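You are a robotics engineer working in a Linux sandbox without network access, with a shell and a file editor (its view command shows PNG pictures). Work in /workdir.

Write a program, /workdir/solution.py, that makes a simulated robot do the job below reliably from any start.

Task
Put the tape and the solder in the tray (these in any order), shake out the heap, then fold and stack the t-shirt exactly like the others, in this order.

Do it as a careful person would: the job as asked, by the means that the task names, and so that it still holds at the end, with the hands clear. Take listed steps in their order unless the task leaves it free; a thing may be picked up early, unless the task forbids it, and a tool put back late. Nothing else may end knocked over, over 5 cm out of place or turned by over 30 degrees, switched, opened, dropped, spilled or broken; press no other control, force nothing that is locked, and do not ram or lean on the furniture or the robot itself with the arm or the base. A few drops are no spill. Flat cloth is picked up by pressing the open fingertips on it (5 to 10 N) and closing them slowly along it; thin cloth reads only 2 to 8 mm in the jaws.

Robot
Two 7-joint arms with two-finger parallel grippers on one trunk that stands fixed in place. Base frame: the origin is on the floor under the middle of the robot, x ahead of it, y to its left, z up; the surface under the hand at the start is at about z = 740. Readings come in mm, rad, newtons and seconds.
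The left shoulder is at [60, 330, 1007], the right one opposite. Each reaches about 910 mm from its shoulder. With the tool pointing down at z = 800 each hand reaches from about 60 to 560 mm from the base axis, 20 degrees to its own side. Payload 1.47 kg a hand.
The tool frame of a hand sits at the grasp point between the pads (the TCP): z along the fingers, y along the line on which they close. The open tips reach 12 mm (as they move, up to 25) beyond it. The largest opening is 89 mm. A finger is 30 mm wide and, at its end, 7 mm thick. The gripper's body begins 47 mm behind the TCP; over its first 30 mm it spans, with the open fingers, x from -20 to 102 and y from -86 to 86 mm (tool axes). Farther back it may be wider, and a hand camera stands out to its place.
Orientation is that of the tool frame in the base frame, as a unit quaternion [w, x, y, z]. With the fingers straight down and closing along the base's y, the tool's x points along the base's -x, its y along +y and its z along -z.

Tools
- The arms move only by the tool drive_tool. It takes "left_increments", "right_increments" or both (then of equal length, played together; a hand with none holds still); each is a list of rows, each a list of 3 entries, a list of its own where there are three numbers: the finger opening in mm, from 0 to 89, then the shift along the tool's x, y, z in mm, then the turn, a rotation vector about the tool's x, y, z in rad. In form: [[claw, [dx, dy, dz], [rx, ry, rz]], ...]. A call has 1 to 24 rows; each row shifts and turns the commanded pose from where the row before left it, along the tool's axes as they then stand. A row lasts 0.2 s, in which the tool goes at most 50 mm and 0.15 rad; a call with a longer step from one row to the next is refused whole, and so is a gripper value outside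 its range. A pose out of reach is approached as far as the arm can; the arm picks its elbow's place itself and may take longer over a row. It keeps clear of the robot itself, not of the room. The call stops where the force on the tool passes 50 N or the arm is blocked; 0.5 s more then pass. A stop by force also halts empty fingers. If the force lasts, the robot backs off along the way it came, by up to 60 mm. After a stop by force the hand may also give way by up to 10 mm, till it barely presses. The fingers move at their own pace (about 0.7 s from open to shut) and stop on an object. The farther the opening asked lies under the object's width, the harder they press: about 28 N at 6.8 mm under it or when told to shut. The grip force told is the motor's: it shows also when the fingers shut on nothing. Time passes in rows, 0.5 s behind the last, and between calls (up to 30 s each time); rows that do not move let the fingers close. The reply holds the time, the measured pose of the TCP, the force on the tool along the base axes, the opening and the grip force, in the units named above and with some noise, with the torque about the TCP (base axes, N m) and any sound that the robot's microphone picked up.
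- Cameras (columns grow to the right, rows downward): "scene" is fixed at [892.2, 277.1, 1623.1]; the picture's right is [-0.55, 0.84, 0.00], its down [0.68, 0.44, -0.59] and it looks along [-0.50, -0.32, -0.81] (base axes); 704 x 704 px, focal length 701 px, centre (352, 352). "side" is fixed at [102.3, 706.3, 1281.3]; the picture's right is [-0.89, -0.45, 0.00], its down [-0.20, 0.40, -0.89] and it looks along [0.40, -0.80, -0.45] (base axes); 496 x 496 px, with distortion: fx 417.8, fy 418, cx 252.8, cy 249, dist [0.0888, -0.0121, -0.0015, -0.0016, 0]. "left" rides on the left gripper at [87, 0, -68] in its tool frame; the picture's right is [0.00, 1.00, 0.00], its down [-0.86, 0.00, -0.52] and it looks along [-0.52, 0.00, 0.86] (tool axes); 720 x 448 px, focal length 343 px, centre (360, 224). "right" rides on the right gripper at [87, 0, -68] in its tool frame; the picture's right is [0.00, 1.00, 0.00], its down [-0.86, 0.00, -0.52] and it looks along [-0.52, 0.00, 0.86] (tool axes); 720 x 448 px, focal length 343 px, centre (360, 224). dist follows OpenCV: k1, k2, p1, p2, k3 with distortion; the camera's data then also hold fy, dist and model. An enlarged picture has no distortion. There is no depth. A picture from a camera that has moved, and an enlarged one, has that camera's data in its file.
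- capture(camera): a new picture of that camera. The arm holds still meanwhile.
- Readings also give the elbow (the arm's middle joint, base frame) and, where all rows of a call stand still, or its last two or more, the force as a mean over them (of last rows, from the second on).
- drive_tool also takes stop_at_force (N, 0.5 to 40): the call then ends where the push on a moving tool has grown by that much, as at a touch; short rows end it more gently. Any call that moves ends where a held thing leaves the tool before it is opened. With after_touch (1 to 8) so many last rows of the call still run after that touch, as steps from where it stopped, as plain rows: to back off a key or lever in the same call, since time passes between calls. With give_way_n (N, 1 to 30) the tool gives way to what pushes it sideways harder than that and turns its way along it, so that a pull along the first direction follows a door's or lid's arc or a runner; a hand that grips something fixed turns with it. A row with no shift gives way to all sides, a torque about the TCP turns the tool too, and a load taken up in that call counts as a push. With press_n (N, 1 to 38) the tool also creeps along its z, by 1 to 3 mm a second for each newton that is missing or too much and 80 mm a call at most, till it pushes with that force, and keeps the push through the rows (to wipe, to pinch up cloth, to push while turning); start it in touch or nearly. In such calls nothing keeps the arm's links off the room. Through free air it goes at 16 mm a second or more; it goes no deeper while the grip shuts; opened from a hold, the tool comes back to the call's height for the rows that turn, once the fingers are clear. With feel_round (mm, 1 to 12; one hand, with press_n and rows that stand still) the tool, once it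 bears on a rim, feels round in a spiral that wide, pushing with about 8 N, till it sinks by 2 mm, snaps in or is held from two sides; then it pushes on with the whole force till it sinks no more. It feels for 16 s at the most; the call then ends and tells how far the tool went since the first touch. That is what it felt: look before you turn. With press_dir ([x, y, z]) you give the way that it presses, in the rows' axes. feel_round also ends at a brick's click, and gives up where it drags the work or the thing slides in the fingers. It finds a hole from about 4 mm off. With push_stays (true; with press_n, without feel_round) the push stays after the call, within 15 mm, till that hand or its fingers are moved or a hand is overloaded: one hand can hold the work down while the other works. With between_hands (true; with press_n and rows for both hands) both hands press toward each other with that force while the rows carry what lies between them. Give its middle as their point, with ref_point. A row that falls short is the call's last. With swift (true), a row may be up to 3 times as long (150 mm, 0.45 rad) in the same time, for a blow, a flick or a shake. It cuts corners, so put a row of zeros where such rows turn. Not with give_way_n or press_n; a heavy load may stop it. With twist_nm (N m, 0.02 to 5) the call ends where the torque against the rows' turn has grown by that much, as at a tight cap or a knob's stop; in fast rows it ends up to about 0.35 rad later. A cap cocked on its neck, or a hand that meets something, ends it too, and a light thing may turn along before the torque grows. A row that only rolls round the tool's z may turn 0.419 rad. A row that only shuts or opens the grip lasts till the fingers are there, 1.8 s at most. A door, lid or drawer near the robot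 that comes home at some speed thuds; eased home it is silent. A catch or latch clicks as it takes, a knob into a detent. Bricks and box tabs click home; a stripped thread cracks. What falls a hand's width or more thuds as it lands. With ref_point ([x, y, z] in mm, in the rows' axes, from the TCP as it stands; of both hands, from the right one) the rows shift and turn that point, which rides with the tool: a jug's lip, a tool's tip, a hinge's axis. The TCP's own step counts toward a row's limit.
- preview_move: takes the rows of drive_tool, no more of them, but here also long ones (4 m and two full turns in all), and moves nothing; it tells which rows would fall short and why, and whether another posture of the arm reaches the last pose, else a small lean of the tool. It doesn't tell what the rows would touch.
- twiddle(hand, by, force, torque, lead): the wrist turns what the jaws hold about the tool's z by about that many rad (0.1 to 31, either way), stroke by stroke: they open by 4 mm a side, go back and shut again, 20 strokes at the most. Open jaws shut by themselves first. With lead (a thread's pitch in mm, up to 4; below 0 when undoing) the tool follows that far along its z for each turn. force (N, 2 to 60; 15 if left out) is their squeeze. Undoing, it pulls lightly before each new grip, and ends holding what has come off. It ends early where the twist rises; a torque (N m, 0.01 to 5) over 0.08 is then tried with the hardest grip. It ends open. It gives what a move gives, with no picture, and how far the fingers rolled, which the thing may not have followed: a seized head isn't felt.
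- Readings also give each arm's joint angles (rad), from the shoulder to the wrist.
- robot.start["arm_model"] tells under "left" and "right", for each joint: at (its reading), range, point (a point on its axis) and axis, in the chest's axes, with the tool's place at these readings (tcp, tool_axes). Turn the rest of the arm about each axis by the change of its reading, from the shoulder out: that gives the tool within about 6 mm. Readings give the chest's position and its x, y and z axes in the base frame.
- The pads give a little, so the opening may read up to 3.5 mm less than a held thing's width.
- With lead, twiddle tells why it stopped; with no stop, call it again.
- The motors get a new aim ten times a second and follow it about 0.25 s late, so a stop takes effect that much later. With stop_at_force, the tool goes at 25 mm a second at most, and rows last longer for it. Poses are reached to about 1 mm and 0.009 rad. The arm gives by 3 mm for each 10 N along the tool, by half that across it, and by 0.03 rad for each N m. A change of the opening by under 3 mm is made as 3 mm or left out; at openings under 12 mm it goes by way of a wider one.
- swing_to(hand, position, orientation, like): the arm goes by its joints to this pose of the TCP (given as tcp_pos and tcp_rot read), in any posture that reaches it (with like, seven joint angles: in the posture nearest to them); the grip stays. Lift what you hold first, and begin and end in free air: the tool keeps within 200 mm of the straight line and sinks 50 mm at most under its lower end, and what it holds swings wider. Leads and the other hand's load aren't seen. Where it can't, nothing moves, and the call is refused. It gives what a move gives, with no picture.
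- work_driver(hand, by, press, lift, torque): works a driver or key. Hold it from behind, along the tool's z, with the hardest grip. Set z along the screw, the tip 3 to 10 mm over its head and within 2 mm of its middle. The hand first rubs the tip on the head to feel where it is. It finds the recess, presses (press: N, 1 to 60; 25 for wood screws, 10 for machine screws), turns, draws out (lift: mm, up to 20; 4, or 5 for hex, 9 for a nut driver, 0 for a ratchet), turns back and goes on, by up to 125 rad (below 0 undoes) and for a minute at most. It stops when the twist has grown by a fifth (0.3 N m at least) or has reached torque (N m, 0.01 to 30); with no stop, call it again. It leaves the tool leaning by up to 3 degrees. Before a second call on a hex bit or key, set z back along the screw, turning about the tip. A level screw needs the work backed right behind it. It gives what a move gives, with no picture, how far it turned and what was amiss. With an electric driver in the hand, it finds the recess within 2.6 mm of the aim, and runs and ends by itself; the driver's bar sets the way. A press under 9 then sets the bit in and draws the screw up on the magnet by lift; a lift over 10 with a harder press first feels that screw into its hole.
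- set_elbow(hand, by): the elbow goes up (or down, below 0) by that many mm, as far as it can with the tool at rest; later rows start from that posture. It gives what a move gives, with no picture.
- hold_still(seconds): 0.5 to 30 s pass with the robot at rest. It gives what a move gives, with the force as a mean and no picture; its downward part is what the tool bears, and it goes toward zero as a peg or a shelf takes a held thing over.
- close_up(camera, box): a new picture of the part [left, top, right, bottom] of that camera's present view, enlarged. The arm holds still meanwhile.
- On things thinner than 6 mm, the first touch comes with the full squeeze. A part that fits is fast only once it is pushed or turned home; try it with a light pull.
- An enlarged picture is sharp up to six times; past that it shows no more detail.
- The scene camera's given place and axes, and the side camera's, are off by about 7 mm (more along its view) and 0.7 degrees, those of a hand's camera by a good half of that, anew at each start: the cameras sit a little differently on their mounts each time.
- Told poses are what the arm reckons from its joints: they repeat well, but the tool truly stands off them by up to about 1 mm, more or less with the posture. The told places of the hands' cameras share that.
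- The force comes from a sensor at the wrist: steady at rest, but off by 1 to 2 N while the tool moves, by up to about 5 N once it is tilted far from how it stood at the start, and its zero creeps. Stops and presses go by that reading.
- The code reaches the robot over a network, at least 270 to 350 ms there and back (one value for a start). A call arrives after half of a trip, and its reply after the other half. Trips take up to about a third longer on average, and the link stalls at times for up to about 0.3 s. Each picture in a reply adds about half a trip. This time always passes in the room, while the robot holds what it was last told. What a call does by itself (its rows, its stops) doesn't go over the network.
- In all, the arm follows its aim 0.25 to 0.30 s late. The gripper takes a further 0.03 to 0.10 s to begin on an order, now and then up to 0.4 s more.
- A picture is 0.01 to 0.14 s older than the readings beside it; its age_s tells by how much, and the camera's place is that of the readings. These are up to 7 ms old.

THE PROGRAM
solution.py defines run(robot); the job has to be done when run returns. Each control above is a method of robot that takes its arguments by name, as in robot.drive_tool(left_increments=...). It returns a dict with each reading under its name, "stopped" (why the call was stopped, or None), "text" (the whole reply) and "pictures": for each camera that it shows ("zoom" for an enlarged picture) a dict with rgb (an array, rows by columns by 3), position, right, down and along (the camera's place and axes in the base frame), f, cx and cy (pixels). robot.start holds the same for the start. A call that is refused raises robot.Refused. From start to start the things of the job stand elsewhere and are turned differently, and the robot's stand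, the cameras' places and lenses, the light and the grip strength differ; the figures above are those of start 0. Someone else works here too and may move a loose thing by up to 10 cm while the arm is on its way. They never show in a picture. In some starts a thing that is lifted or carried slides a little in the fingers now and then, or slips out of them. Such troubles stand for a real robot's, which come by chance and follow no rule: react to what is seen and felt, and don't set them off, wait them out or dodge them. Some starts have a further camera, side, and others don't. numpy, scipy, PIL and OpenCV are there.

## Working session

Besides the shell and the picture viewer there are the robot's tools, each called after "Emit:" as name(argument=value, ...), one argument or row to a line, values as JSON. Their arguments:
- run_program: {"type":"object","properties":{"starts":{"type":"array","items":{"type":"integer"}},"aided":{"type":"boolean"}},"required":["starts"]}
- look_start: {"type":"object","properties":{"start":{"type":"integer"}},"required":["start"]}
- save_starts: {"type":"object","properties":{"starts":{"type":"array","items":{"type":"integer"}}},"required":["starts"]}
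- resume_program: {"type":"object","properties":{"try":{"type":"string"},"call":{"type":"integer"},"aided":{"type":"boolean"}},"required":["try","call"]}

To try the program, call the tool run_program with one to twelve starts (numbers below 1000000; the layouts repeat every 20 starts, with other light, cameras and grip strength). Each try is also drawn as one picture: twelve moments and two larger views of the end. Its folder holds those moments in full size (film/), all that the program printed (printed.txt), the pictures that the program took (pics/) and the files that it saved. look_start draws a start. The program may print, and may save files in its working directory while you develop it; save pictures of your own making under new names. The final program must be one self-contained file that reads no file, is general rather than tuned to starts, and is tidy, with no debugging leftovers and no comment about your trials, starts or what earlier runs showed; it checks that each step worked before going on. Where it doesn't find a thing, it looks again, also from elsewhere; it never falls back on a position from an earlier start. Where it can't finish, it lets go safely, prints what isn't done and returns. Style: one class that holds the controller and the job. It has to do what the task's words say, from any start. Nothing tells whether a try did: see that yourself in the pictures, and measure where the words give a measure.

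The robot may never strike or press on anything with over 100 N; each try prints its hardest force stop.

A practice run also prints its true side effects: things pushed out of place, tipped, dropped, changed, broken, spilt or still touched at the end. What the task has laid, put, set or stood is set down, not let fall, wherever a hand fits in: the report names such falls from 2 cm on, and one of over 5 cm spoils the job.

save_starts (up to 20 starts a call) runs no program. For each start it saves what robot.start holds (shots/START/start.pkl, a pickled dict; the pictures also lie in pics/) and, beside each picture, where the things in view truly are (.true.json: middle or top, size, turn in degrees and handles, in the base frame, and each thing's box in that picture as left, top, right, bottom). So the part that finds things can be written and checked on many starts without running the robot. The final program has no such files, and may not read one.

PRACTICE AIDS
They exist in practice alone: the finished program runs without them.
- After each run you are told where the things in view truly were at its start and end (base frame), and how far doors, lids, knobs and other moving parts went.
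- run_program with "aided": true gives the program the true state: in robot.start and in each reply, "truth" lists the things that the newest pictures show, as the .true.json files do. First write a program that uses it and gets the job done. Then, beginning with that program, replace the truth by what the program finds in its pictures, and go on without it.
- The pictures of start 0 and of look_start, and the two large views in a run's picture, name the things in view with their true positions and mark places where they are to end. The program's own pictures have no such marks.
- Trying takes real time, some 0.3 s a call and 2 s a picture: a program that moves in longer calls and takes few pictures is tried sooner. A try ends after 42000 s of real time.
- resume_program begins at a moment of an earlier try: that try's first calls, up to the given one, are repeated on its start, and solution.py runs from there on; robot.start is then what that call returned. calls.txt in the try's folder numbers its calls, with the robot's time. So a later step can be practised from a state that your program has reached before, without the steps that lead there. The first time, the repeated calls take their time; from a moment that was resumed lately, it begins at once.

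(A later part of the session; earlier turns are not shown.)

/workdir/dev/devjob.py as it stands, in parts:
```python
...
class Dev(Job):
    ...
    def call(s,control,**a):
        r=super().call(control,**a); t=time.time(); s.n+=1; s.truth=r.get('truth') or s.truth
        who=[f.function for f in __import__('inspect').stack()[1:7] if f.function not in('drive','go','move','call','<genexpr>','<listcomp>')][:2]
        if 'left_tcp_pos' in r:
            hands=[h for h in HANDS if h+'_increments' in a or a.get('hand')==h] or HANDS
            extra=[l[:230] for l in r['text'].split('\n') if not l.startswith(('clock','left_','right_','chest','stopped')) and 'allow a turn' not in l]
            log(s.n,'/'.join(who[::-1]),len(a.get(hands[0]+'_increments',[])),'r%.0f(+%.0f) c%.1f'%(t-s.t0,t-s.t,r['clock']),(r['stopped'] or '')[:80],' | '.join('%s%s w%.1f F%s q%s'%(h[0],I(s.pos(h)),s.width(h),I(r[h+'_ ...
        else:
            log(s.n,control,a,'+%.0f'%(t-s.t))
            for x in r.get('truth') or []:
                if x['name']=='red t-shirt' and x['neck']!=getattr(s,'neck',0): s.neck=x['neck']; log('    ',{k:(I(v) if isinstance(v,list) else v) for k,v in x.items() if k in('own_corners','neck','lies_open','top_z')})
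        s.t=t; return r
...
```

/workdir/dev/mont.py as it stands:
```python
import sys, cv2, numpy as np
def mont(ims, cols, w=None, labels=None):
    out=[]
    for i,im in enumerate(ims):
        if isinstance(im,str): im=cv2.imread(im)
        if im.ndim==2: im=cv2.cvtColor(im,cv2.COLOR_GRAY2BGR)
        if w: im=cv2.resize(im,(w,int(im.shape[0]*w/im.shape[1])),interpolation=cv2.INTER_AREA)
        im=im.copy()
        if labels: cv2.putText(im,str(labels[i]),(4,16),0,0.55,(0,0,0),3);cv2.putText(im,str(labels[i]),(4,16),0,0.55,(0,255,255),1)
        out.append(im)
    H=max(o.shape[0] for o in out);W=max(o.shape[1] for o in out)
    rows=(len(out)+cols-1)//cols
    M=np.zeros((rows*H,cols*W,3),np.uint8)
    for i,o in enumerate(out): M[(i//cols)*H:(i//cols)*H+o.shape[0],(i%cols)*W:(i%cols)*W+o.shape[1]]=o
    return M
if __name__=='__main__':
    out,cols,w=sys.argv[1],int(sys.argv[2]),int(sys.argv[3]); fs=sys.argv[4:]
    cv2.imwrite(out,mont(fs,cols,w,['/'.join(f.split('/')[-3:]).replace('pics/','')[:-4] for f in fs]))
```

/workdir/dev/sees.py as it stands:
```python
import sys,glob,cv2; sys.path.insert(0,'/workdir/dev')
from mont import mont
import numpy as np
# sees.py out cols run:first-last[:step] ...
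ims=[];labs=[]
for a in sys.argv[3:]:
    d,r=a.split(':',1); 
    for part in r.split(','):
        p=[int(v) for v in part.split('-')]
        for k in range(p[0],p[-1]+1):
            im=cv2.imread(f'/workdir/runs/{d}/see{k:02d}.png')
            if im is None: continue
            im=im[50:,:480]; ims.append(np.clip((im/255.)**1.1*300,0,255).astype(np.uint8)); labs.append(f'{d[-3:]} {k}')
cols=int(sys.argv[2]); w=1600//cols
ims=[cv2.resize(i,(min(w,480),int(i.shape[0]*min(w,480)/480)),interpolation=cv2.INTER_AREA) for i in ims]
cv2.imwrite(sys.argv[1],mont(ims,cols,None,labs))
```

View /workdir/view/a.png

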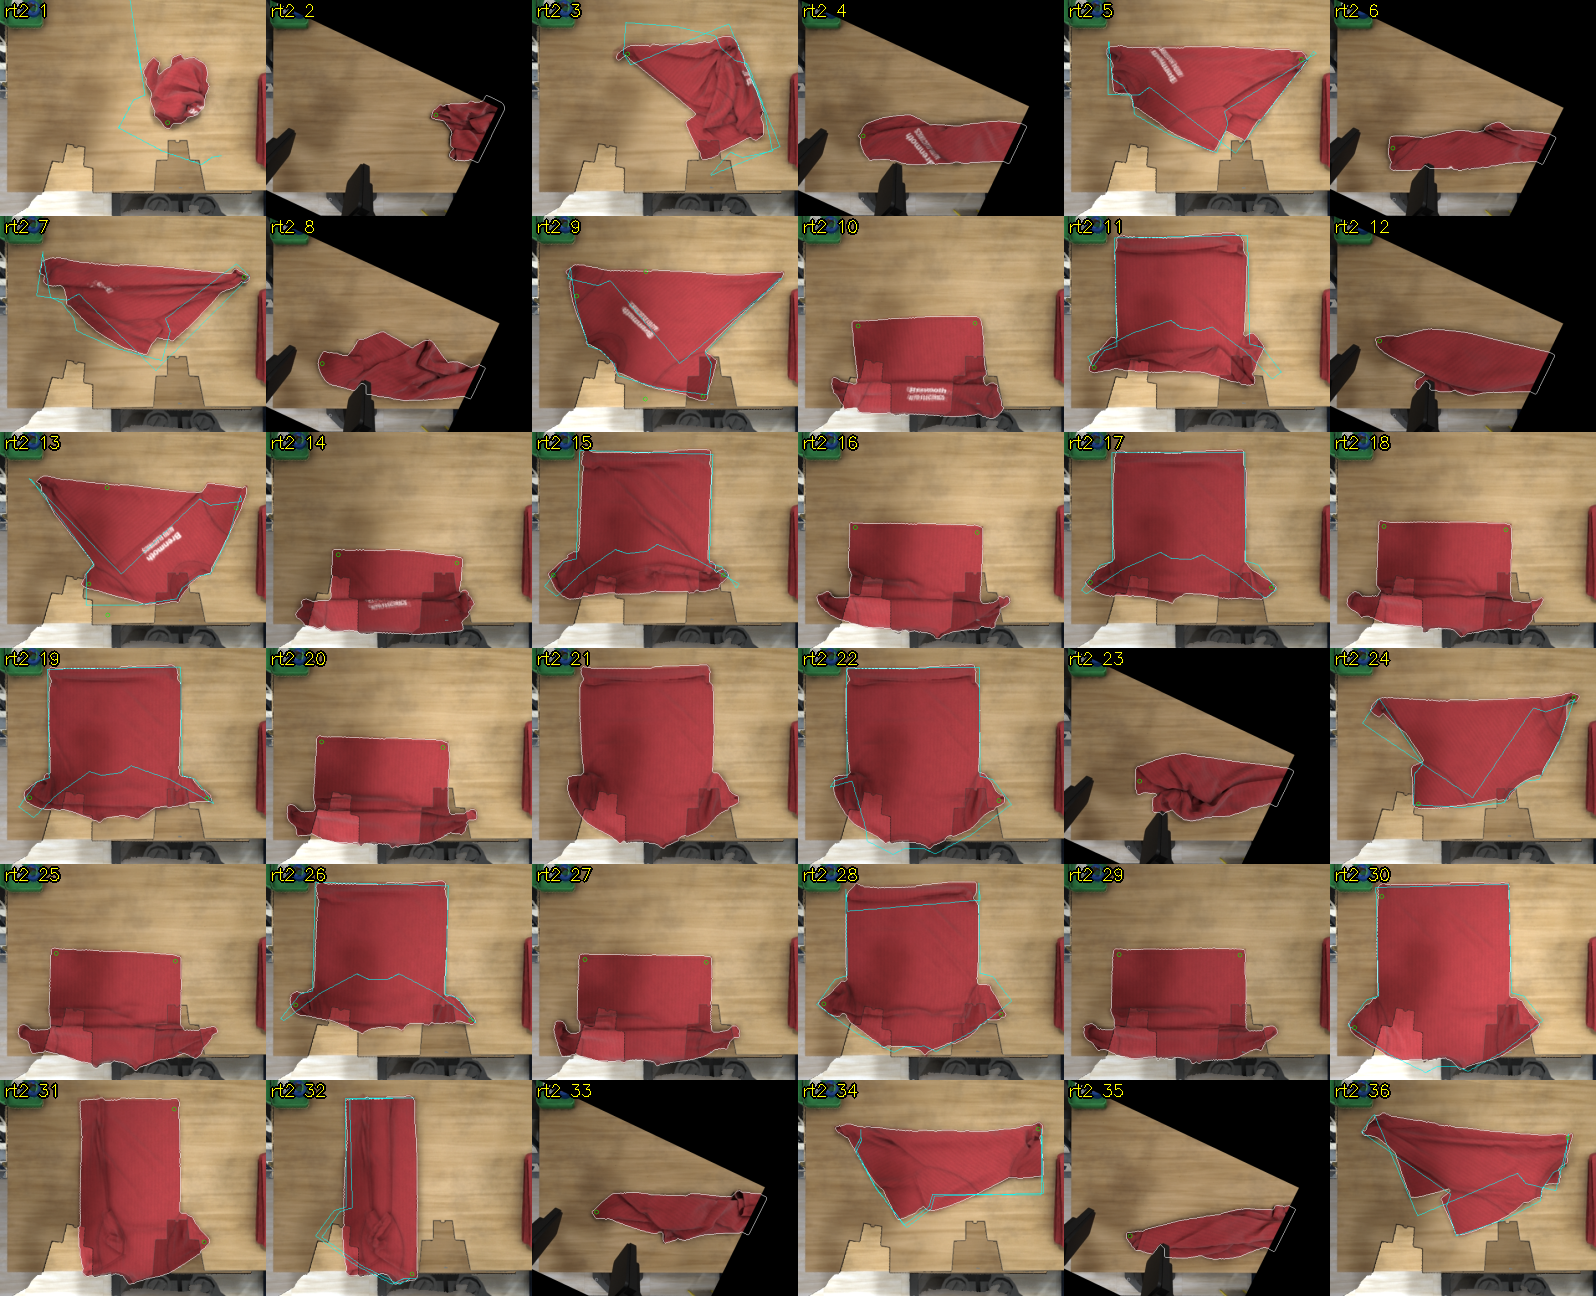

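```bash
cd /workdir; for s in 5 2; do echo == $s; awk '/own_corners/{last=$0} /mask [0-9]+ area/{print $2, $4, last}' runs/030_start$s/log.txt | sed "s/'lies_open'//; s/'own_corners'//; s/  */ /g" | head -32 | cut -c1-170; done; grep -n -B12 "fell short" runs/030_start5/log.txt | grep -v own_corn | cut -c1-330
```

```text
== 5
1 47160 {'top_z': 900.0, : [[556, -192, 742], [605, -210, 741], [553, -300, 753], [573, -267, 744]], : 0.12, 'neck': [675, -217, 833]}
2 93700 {'top_z': 959.0, : [[500, 122, 753], [505, -145, 741], [494, -441, 917], [394, 21, 741]], : 0.26, 'neck': [413, -220, 741]}
3 226268 {'top_z': 779.0, : [[746, 257, 756], [569, -73, 741], [771, -458, 749], [388, -8, 741]], : 0.64, 'neck': [486, -348, 742]}
4 208676 {'top_z': 779.0, : [[673, 252, 747], [702, -204, 742], [332, -316, 763], [348, 275, 744]], : 0.6, 'neck': [281, -88, 740]}
5 293620 {'top_z': 789.0, : [[908, 219, 742], [895, -223, 750], [416, -293, 752], [439, 289, 741]], : 0.84, 'neck': [310, -53, 742]}
6 181472 {'top_z': 775.0, : [[596, 281, 742], [625, -186, 744], [350, -322, 758], [306, 314, 750]], : 0.54, 'neck': [274, -39, 696]}
7 322640 {'top_z': 775.0, : [[906, 223, 747], [889, -239, 742], [378, -308, 750], [365, 298, 751]], : 0.92, 'neck': [273, -37, 736]}
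8 211872 {'top_z': 776.0, : [[687, 211, 745], [675, -260, 744], [380, -341, 766], [363, 302, 756]], : 0.61, 'neck': [282, -52, 744]}
9 271568 {'top_z': 794.0, : [[909, 217, 744], [898, -247, 746], [445, -306, 755], [549, 287, 743]], : 0.78, 'neck': [355, -14, 742]}
10 199012 {'top_z': 781.0, : [[671, 219, 749], [648, -250, 747], [352, -328, 767], [377, 306, 752]], : 0.58, 'neck': [273, -21, 715]}
11 323680 {'top_z': 774.0, : [[904, 215, 743], [903, -233, 742], [378, -319, 754], [387, 316, 749]], : 0.92, 'neck': [269, -18, 714]}
12 208876 {'top_z': 780.0, : [[676, 221, 742], [676, -252, 743], [370, -345, 762], [357, 316, 763]], : 0.61, 'neck': [274, -33, 725]}
13 276776 {'top_z': 794.0, : [[902, 220, 742], [912, -227, 742], [424, -312, 755], [531, 303, 749]], : 0.8, 'neck': [347, 2, 742]}
14 106040 {'top_z': 948.0, : [[476, 173, 754], [510, -127, 744], [476, -437, 931], [397, 37, 741]], : 0.3, 'neck': [475, -268, 741]}
15 219940 {'top_z': 774.0, : [[806, 270, 753], [582, -65, 741], [774, -497, 768], [366, -18, 741]], : 0.63, 'neck': [507, -364, 742]}
16 203096 {'top_z': 774.0, : [[669, 228, 742], [637, -245, 748], [380, -357, 765], [353, 308, 754]], : 0.58, 'neck': [273, -49, 750]}
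17 251436 {'top_z': 789.0, : [[903, 225, 742], [898, -240, 751], [466, -331, 741], [487, 281, 742]], : 0.72, 'neck': [413, -51, 742]}
18 197824 {'top_z': 778.0, : [[655, 209, 742], [622, -262, 743], [365, -336, 746], [356, 318, 750]], : 0.57, 'neck': [255, -26, 730]}
19 281460 {'top_z': 786.0, : [[913, 224, 749], [895, -245, 746], [400, -324, 742], [457, 305, 742]], : 0.8, 'neck': [343, -16, 742]}
20 201008 {'top_z': 777.0, : [[670, 219, 742], [642, -247, 747], [368, -355, 751], [362, 323, 745]], : 0.6, 'neck': [269, -14, 698]}
21 326956 {'top_z': 767.0, : [[907, 225, 743], [889, -242, 746], [402, -336, 744], [385, 317, 744]], : 0.94, 'neck': [271, -20, 709]}
22 326868 {'top_z': 767.0, : [[907, 225, 743], [889, -242, 746], [402, -336, 744], [385, 317, 744]], : 0.94, 'neck': [271, -20, 709]}
23 245340 {'top_z': 775.0, : [[911, 45, 759], [889, -242, 746], [402, -336, 744], [398, -17, 750]], : 0.71, 'neck': [272, -19, 710]}
24 172004 {'top_z': 787.0, : [[911, 47, 758], [885, -73, 758], [394, -41, 775], [393, 1, 749]], : 0.49, 'neck': [273, -17, 710]}
25 90436 {'top_z': 939.0, : [[457, 198, 753], [511, -20, 745], [512, -323, 804], [391, -74, 768]], : 0.27, 'neck': [433, -387, 813]}
26 194244 {'top_z': 772.0, : [[784, 275, 742], [441, 14, 742], [655, -494, 745], [443, -108, 743]], : 0.56, 'neck': [655, -416, 748]}
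27 77780 {'top_z': 941.0, : [[408, 226, 743], [444, -71, 742], [452, -427, 768], [499, -136, 741]], : 0.24, 'neck': [439, -433, 775]}
28 189076 {'top_z': 784.0, : [[780, 276, 754], [480, 53, 742], [602, -466, 742], [422, -80, 744]], : 0.54, 'neck': [614, -390, 746]}
29 81072 {'top_z': 958.0, : [[456, 187, 742], [497, -123, 741], [499, -400, 805], [443, -142, 741]], : 0.26, 'neck': [456, -432, 806]}
30 187112 {'top_z': 789.0, : [[784, 271, 750], [464, 36, 742], [633, -469, 741], [415, -110, 743]], : 0.54, 'neck': [620, -398, 746]}
31 80464 {'top_z': 957.0, : [[455, 179, 742], [476, -107, 741], [497, -482, 800], [493, -117, 741]], : 0.25, 'neck': [435, -433, 799]}
32 182876 {'top_z': 786.0, : [[764, 259, 745], [511, 68, 742], [631, -455, 741], [425, -104, 743]], : 0.53, 'neck': [608, -390, 747]}
== 2
1 43988 {'top_z': 859.0, : [[774, -246, 742], [634, -275, 741], [749, -133, 742], [731, -308, 741]], : 0.13, 'neck': [512, -209, 744]}
2 37468 {'top_z': 969.0, : [[568, -195, 743], [518, -389, 746], [490, -263, 746], [532, -273, 741]], : 0.14, 'neck': [431, -269, 758]}
3 122580 {'top_z': 799.0, : [[760, 100, 748], [582, -252, 753], [503, -234, 762], [417, -235, 741]], : 0.35, 'neck': [491, -405, 783]}
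4 84616 {'top_z': 946.0, : [[443, -419, 923], [507, -187, 741], [429, 101, 742], [436, -147, 741]], : 0.25, 'neck': [440, 72, 753]}
5 180780 {'top_z': 784.0, : [[712, -428, 773], [469, -251, 743], [680, 207, 763], [437, -114, 743]], : 0.52, 'neck': [667, 175, 756]}
6 74160 {'top_z': 947.0, : [[454, -455, 936], [517, -142, 788], [459, 184, 745], [440, -162, 741]], : 0.22, 'neck': [433, 96, 749]}
7 144836 {'top_z': 790.0, : [[741, -491, 761], [530, -216, 742], [777, 245, 758], [493, -105, 741]], : 0.43, 'neck': [735, 180, 751]}
8 96828 {'top_z': 946.0, : [[492, -445, 939], [450, -129, 778], [471, 207, 747], [417, -123, 741]], : 0.29, 'neck': [477, 112, 742]}
9 224992 {'top_z': 781.0, : [[768, -503, 753], [546, -174, 741], [764, 269, 756], [319, -197, 749]], : 0.65, 'neck': [479, 141, 742]}
10 177720 {'top_z': 784.0, : [[601, 196, 742], [605, -254, 742], [296, -276, 756], [393, 263, 741]], : 0.52, 'neck': [274, -92, 739]}
11 250556 {'top_z': 781.0, : [[909, 203, 742], [909, -235, 742], [478, -251, 764], [416, 292, 752]], : 0.73, 'neck': [474, -69, 760]}
12 105012 {'top_z': 931.0, : [[450, -27, 761], [522, 235, 742], [364, 79, 741], [485, -442, 921]], : 0.3, 'neck': [456, -214, 742]}
13 224492 {'top_z': 780.0, : [[495, -13, 750], [792, 260, 767], [474, 27, 741], [754, -484, 755]], : 0.64, 'neck': [431, -289, 742]}
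14 153312 {'top_z': 778.0, : [[559, 165, 743], [524, -307, 752], [351, -341, 760], [338, 261, 741]], : 0.45, 'neck': [272, -17, 709]}
15 257796 {'top_z': 789.0, : [[917, 221, 742], [909, -247, 742], [475, -292, 766], [454, 329, 767]], : 0.74, 'neck': [455, 27, 748]}
16 199876 {'top_z': 774.0, : [[656, 218, 743], [635, -266, 742], [379, -345, 766], [367, 323, 766]], : 0.58, 'neck': [259, -27, 732]}
17 268900 {'top_z': 773.0, : [[917, 215, 748], [905, -247, 742], [401, -346, 742], [420, 312, 741]], : 0.77, 'neck': [395, -46, 742]}
18 203164 {'top_z': 772.0, : [[662, 227, 746], [644, -253, 745], [356, -354, 761], [362, 338, 759]], : 0.59, 'neck': [268, -4, 723]}
19 265932 {'top_z': 779.0, : [[913, 229, 742], [904, -242, 745], [446, -349, 754], [435, 311, 744]], : 0.76, 'neck': [371, -21, 742]}
20 197440 {'top_z': 779.0, : [[665, 222, 742], [640, -256, 747], [375, -339, 744], [388, 321, 751]], : 0.57, 'neck': [275, 8, 718]}
21 307000 {'top_z': 783.0, : [[916, 228, 742], [900, -239, 742], [430, -321, 741], [492, 266, 741]], : 0.87, 'neck': [285, 7, 742]}
22 306656 {'top_z': 783.0, : [[916, 228, 742], [900, -239, 742], [430, -321, 741], [492, 266, 741]], : 0.87, 'neck': [285, 7, 742]}
23 99604 {'top_z': 951.0, : [[454, 135, 742], [544, -135, 742], [497, -443, 922], [387, 57, 741]], : 0.28, 'neck': [438, -237, 742]}
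24 199464 {'top_z': 775.0, : [[731, 228, 742], [574, -45, 742], [786, -468, 751], [401, 78, 741]], : 0.57, 'neck': [487, -289, 742]}
25 207224 {'top_z': 777.0, : [[679, 219, 742], [645, -251, 747], [367, -355, 752], [371, 332, 764]], : 0.59, 'neck': [267, -14, 731]}
26 258068 {'top_z': 779.0, : [[912, 224, 742], [906, -245, 742], [422, -330, 743], [488, 318, 743]], : 0.74, 'neck': [389, -11, 742]}
27 197724 {'top_z': 778.0, : [[656, 234, 742], [641, -248, 748], [370, -327, 749], [395, 321, 758]], : 0.58, 'neck': [266, 15, 713]}
28 288108 {'top_z': 773.0, : [[907, 202, 742], [906, -247, 742], [421, -321, 746], [464, 307, 741]], : 0.83, 'neck': [320, 16, 742]}
29 206408 {'top_z': 775.0, : [[674, 227, 743], [669, -253, 744], [361, -350, 744], [373, 332, 753]], : 0.6, 'neck': [277, -4, 707]}
30 330400 {'top_z': 766.0, : [[907, 233, 742], [905, -247, 745], [385, -339, 744], [385, 331, 745]], : 0.95, 'neck': [271, -6, 707]}
31 243996 {'top_z': 771.0, : [[903, 61, 756], [905, -247, 745], [385, -339, 744], [386, 9, 757]], : 0.7, 'neck': [281, -10, 707]}
32 169216 {'top_z': 791.0, : [[905, 64, 754], [905, -53, 763], [381, -3, 781], [390, 27, 756]], : 0.49, 'neck': [277, -4, 709]}
336-234 capture {'camera': 'left'} +1
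338-235 capture {'camera': 'right'} +1
339-   mask 23 area 245340 letters 0.0
340-   edge 1 [125, 128, 132]
341-   pinch {'left': ([407, -328], -89, [-87, 35])} (40,)
342-236 pinch/pinch 14 r3957(+15) c626.2  l[409,-323,771] w6.5 F[-1,1,4] q[0.9,0.9,0.2,1.5,0.6,0.3,-1.1] 
343-   pinch {'right': ([878, -223], 1, [2, 35])} (40,)
344-237 pinch/pinch 19 r4005(+48) c631.5  l[402,-181,822] w6.0 F[-1,1,-1] q[0.4,0.6,0.6,2.0,1.0,0.1,-1.6] | r[875,-202,771] w4.1 F[0,0,3] q[0.4,1.3,-0.4,0.9,0.5,0.4,-0.1] 
345-238 fold/fold_side 0 r4019(+14) c632.9  r[874,-202,771] w4.1 F[0,0,3] q[0.3,1.2,-0.3,0.9,0.3,0.4,0.0] ['right hand out of reach, approached as far as the arm can: row 1']
346-239 fold_side/turn_over 9 r4050(+31) c635.5  l[403,-36,776] w6.0 F[0,-2,6] q[0.9,0.4,-0.0,2.1,0.0,0.6,-0.8] | r[866,-65,775] w4.1 F[0,-1,2] q[0.6,1.4,-0.5,0.9,0.3,0.1,0.4] 
347-240 fold_side/let_go 4 r4081(+31) c638.2  l[402,-34,803] w39.6 F[0,0,0] q[0.9,0.3,-0.1,2.1,0.0,0.7,-0.8] | r[846,-57,817] w39.6 F[0,0,0] q[0.6,1.2,-0.5,1.1,0.1,0.1,0.5] ['left hand out of reach, approached as far as the arm can: row 3 (row 3: the arm would meet the other arm; short by 25.0 mm and 0.0 rad)']
348:## shirt: the left hand fell short
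```

```bash
cd /workdir; for d in runs/01[4-9]* runs/02[0-2]*; do echo "== $d"; grep -E "own_corners|lay_out|let_go|run/|draw_out" $d/log.txt | grep -v survey | sed -E "s/ q\[[^]]*\]//g; s/ F\[[^]]*\]//g; s/'own_corners': //; s/r[0-9]+\(\+[0-9]+\) //" | cut -c1-150 | tail -9; done
```

```text
== runs/014_start6
     {'top_z': 789.0, [[756, 270, 742], [515, -60, 746], [767, -489, 764], [389, 50, 745]], 'lies_open': 0.61, 'neck': [493, -312, 742]}
4 spread/lay_out 12 c155.7  l[501,136,1408] w1.6 | r[501,-186,1406] w4.0 
6 spread/lay_out 23 c163.8  l[337,155,771] w1.6 | r[336,-202,773] w4.0 
7 lay_out/let_go 3 c166.2  l[337,154,862] w60.4 | r[336,-202,862] w60.0 
     {'top_z': 786.0, [[661, 143, 742], [863, -168, 742], [477, -212, 741], [442, 175, 749]], 'lies_open': 0.66, 'neck': [285, -51, 742]}
== runs/015_start6
     {'top_z': 789.0, [[756, 270, 742], [515, -60, 746], [767, -489, 764], [389, 50, 745]], 'lies_open': 0.61, 'neck': [493, -312, 742]}
4 spread/lay_out 11 c160.2  l[521,262,1440] w3.6 | r[521,-314,1439] w4.0 
6 spread/lay_out 22 c170.0  l[239,299,920] w3.6 | r[240,-352,921] w4.0 
7 spread/lay_out 4 c171.8  l[262,301,776] w3.6 | r[260,-350,776] w4.0 
8 lay_out/let_go 3 c173.9  l[282,298,861] w59.6 | r[282,-352,862] w60.0 
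     {'top_z': 75.0, [[169, 158, 25], [173, -236, 9], [287, -238, 1], [306, 166, 1]], 'lies_open': 0.29, 'neck': [326, -10, 2]}
== runs/016_start6
2 run/let_go 3 c176.0  l[430,305,861] w59.6 | r[432,-353,863] w60.0 
     {'top_z': 788.0, [[688, 204, 742], [660, -278, 752], [416, -373, 760], [410, 306, 746]], 'lies_open': 0.55, 'neck': [296, -35, 742]}
7 run/draw_out 11 c187.3  l[898,200,774] w3.2 | r[898,-251,774] w3.6 
8 draw_out/let_go 3 c190.3  l[862,201,847] w60.4 | r[862,-252,848] w59.6 
     {'top_z': 774.0, [[940, 215, 742], [933, -262, 746], [527, -374, 755], [501, 302, 746]], 'lies_open': 0.76, 'neck': [403, -41, 742]}
== runs/017_start6
     {'top_z': 788.0, [[688, 204, 742], [660, -278, 752], [416, -373, 760], [410, 306, 746]], 'lies_open': 0.55, 'neck': [296, -35, 742]}
4 run/draw_out 22 c189.2  l[887,163,772] w3.6 | r[888,-284,772] w5.2 
5 draw_out/let_go 3 c191.2  l[852,165,847] w59.6 | r[861,-284,851] w60.0 
     {'top_z': 770.0, [[929, 173, 752], [930, -303, 748], [429, -386, 743], [441, 285, 744]], 'lies_open': 0.92, 'neck': [287, -48, 742]}
== runs/018_start6
2 run/let_go 4 c175.2  l[375,280,873] w39.6 | r[376,-370,874] w39.2 
     {'top_z': 784.0, [[683, 206, 742], [660, -278, 752], [369, -385, 768], [352, 287, 749]], 'lies_open': 0.61, 'neck': [269, -54, 676]}
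7 run/draw_out 21 c188.4  l[850,178,775] w3.2 | r[852,-267,775] w4.4 
8 draw_out/let_go 4 c190.8  l[824,179,871] w39.6 | r[831,-268,872] w39.6 
     {'top_z': 762.0, [[881, 192, 742], [875, -280, 746], [349, -394, 746], [356, 281, 749]], 'lies_open': 0.91, 'neck': [270, -59, 683]}
14 fold_side/let_go 5 c208.0  l[807,14,867] w40.0 | r[376,-168,863] w39.6 
     {'top_z': 789.0, [[886, 46, 758], [875, -280, 746], [349, -394, 746], [383, -108, 787]], 'lies_open': 0.69, 'neck': [266, -51, 683]}
== runs/019_start6
     {'top_z': 789.0, [[886, 46, 758], [875, -280, 746], [349, -394, 746], [383, -108, 787]], 'lies_open': 0.69, 'neck': [266, -51, 683]}
== runs/020_start6
     {'top_z': 762.0, [[881, 192, 742], [875, -280, 746], [349, -394, 746], [356, 281, 749]], 'lies_open': 0.91, 'neck': [270, -59, 683]}
5 fold_side/let_go 4 c207.8  l[806,11,864] w39.6 | r[357,-122,874] w40.4 
     {'top_z': 774.0, [[882, 39, 751], [875, -280, 746], [349, -394, 746], [369, -71, 767]], 'lies_open': 0.7, 'neck': [262, -53, 684]}
== runs/021_start6
     {'top_z': 762.0, [[881, 192, 742], [875, -280, 746], [349, -394, 746], [356, 281, 749]], 'lies_open': 0.91, 'neck': [270, -59, 683]}
5 fold_side/let_go 4 c207.6  l[806,1,863] w39.6 | r[370,-66,878] w40.4 
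     {'top_z': 773.0, [[883, 37, 752], [875, -280, 746], [349, -394, 746], [365, -61, 757]], 'lies_open': 0.7, 'neck': [262, -62, 685]}
     {'top_z': 881.0, [[883, 35, 751], [876, -193, 791], [361, -275, 858], [365, -61, 757]], 'lies_open': 0.6, 'neck': [267, -62, 683]}
== runs/022_start6
     {'top_z': 784.0, [[683, 206, 742], [660, -278, 752], [369, -385, 768], [352, 287, 749]], 'lies_open': 0.61, 'neck': [269, -54, 676]}
4 run/draw_out 22 c189.1  l[869,178,773] w2.8 | r[870,-270,772] w4.0 
5 draw_out/let_go 4 c191.7  l[840,178,868] w40.0 | r[847,-269,870] w40.0 
     {'top_z': 765.0, [[905, 183, 742], [903, -282, 755], [377, -401, 746], [377, 271, 748]], 'lies_open': 0.94, 'neck': [270, -64, 701]}
12 fold_side/let_go 4 c210.2  l[808,3,860] w40.0 | r[392,-74,874] w39.6 
     {'top_z': 776.0, [[900, 16, 755], [903, -279, 755], [377, -401, 746], [384, -70, 754]], 'lies_open': 0.71, 'neck': [283, -70, 705]}
     {'top_z': 776.0, [[900, 15, 755], [894, -238, 763], [394, -391, 753], [384, -70, 754]], 'lies_open': 0.69, 'neck': [279, -70, 705]}
```

```bash
cd /workdir; python3 dev/sees.py view/a.png 4 030_start5:26-33 030_start2:38,40,41,42
```

```text
(no output)
```

View /workdir/view/a.png

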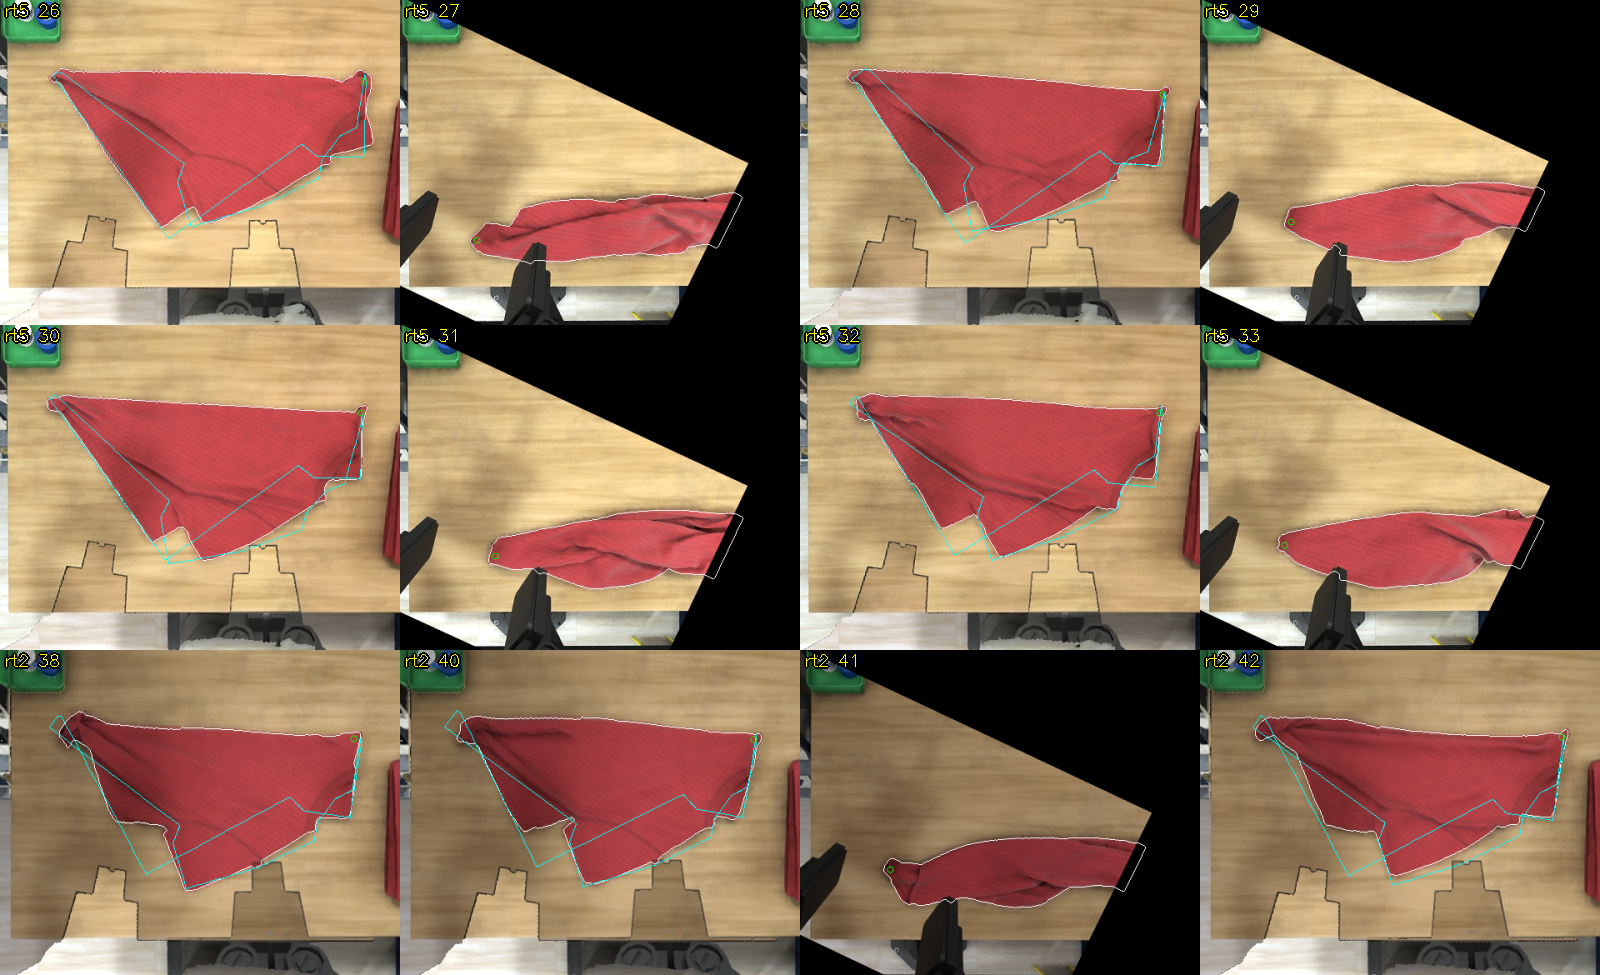

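```bash
cd /workdir; ls runs/030_start0/pics | tail -8; ls runs/030_start0/film; python3 dev/mont.py view/a.png 2 750 $(ls runs/030_start0/pics/*_left.png | tail -2) runs/030_start0/film/$(ls runs/030_start0/film | tail -3 | head -1) $(ls runs/030_start0/pics/*_scene.png | tail -1); grep -v own_corners runs/030_start5/log.txt | tail -14 | cut -c1-210
```

```text
070_left.json
070_left.png
079_left.json
079_left.png
081_left.json
081_left.png
088_scene.json
088_scene.png
00_0s.png
01_14s.png
02_26s.png
03_33s.png
04_44s.png
05_55s.png
06_69s.png
07_82s.png
08_94s.png
09_102s.png
10_114s.png
11_114s.png
397 do_shirt/set_down 1 r8273(+2) c1134.0  l[440,150,1320] w40.0 F[-1,0,0] q[0.5,-0.5,0.0,1.7,-0.2,1.3,0.4] 
398 do_shirt/set_down 1 r8274(+1) c1136.5  r[439,-209,1319] w40.0 F[0,0,0] q[-0.6,-0.7,0.5,1.8,0.4,1.3,-0.0] 
## Not done: the shirt is not folded and stacked
399 capture {'camera': 'left'} +1
400 slide_tray/find_tray 13 r8277(+2) c1141.3  l[869,322,960] w88.7 F[-1,-1,0] q[0.1,0.8,-0.2,1.1,0.2,0.5,-0.1] 
401 capture {'camera': 'left'} +1
402 attempt/slide_tray 4 r8279(+1) c1143.5  l[902,378,811] w23.6 F[-1,-3,5] q[-0.0,1.2,-0.1,0.9,0.3,0.3,-0.2] 
403 attempt/slide_tray 4 r8280(+1) c1145.0 stopped in row 2 (left hand): the force on the tool changed by as much as was as l[901,378,809] w23.1 F[-1,-4,0] q[-0.0,1.2,-0.1,0.9,0.3,0.3,-0.2] 
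## tray: the fingers met something
404 attempt/slide_tray 1 r8281(+1) c1146.7  l[901,379,810] w19.6 F[0,-3,0] q[-0.0,1.2,-0.1,0.9,0.3,0.3,-0.2] 
405 attempt/slide_tray 3 r8282(+1) c1148.2 stopped in row 3 (left hand): the force on the tool passed its limit at 50 N (th l[862,379,858] w20.1 F[0,-2,0] q[0.0,0.9,-0.1,1.3,0.3,0.2,-0.3] ['stops so far: 1, the
## Not done: stopped in row 3 (left hand): the force on the tool passed its limit at 50 N (the readings are from after the stop); the commanded pose is now the measured one
406 capture {'camera': 'scene'} +1
end 07:51:20
```

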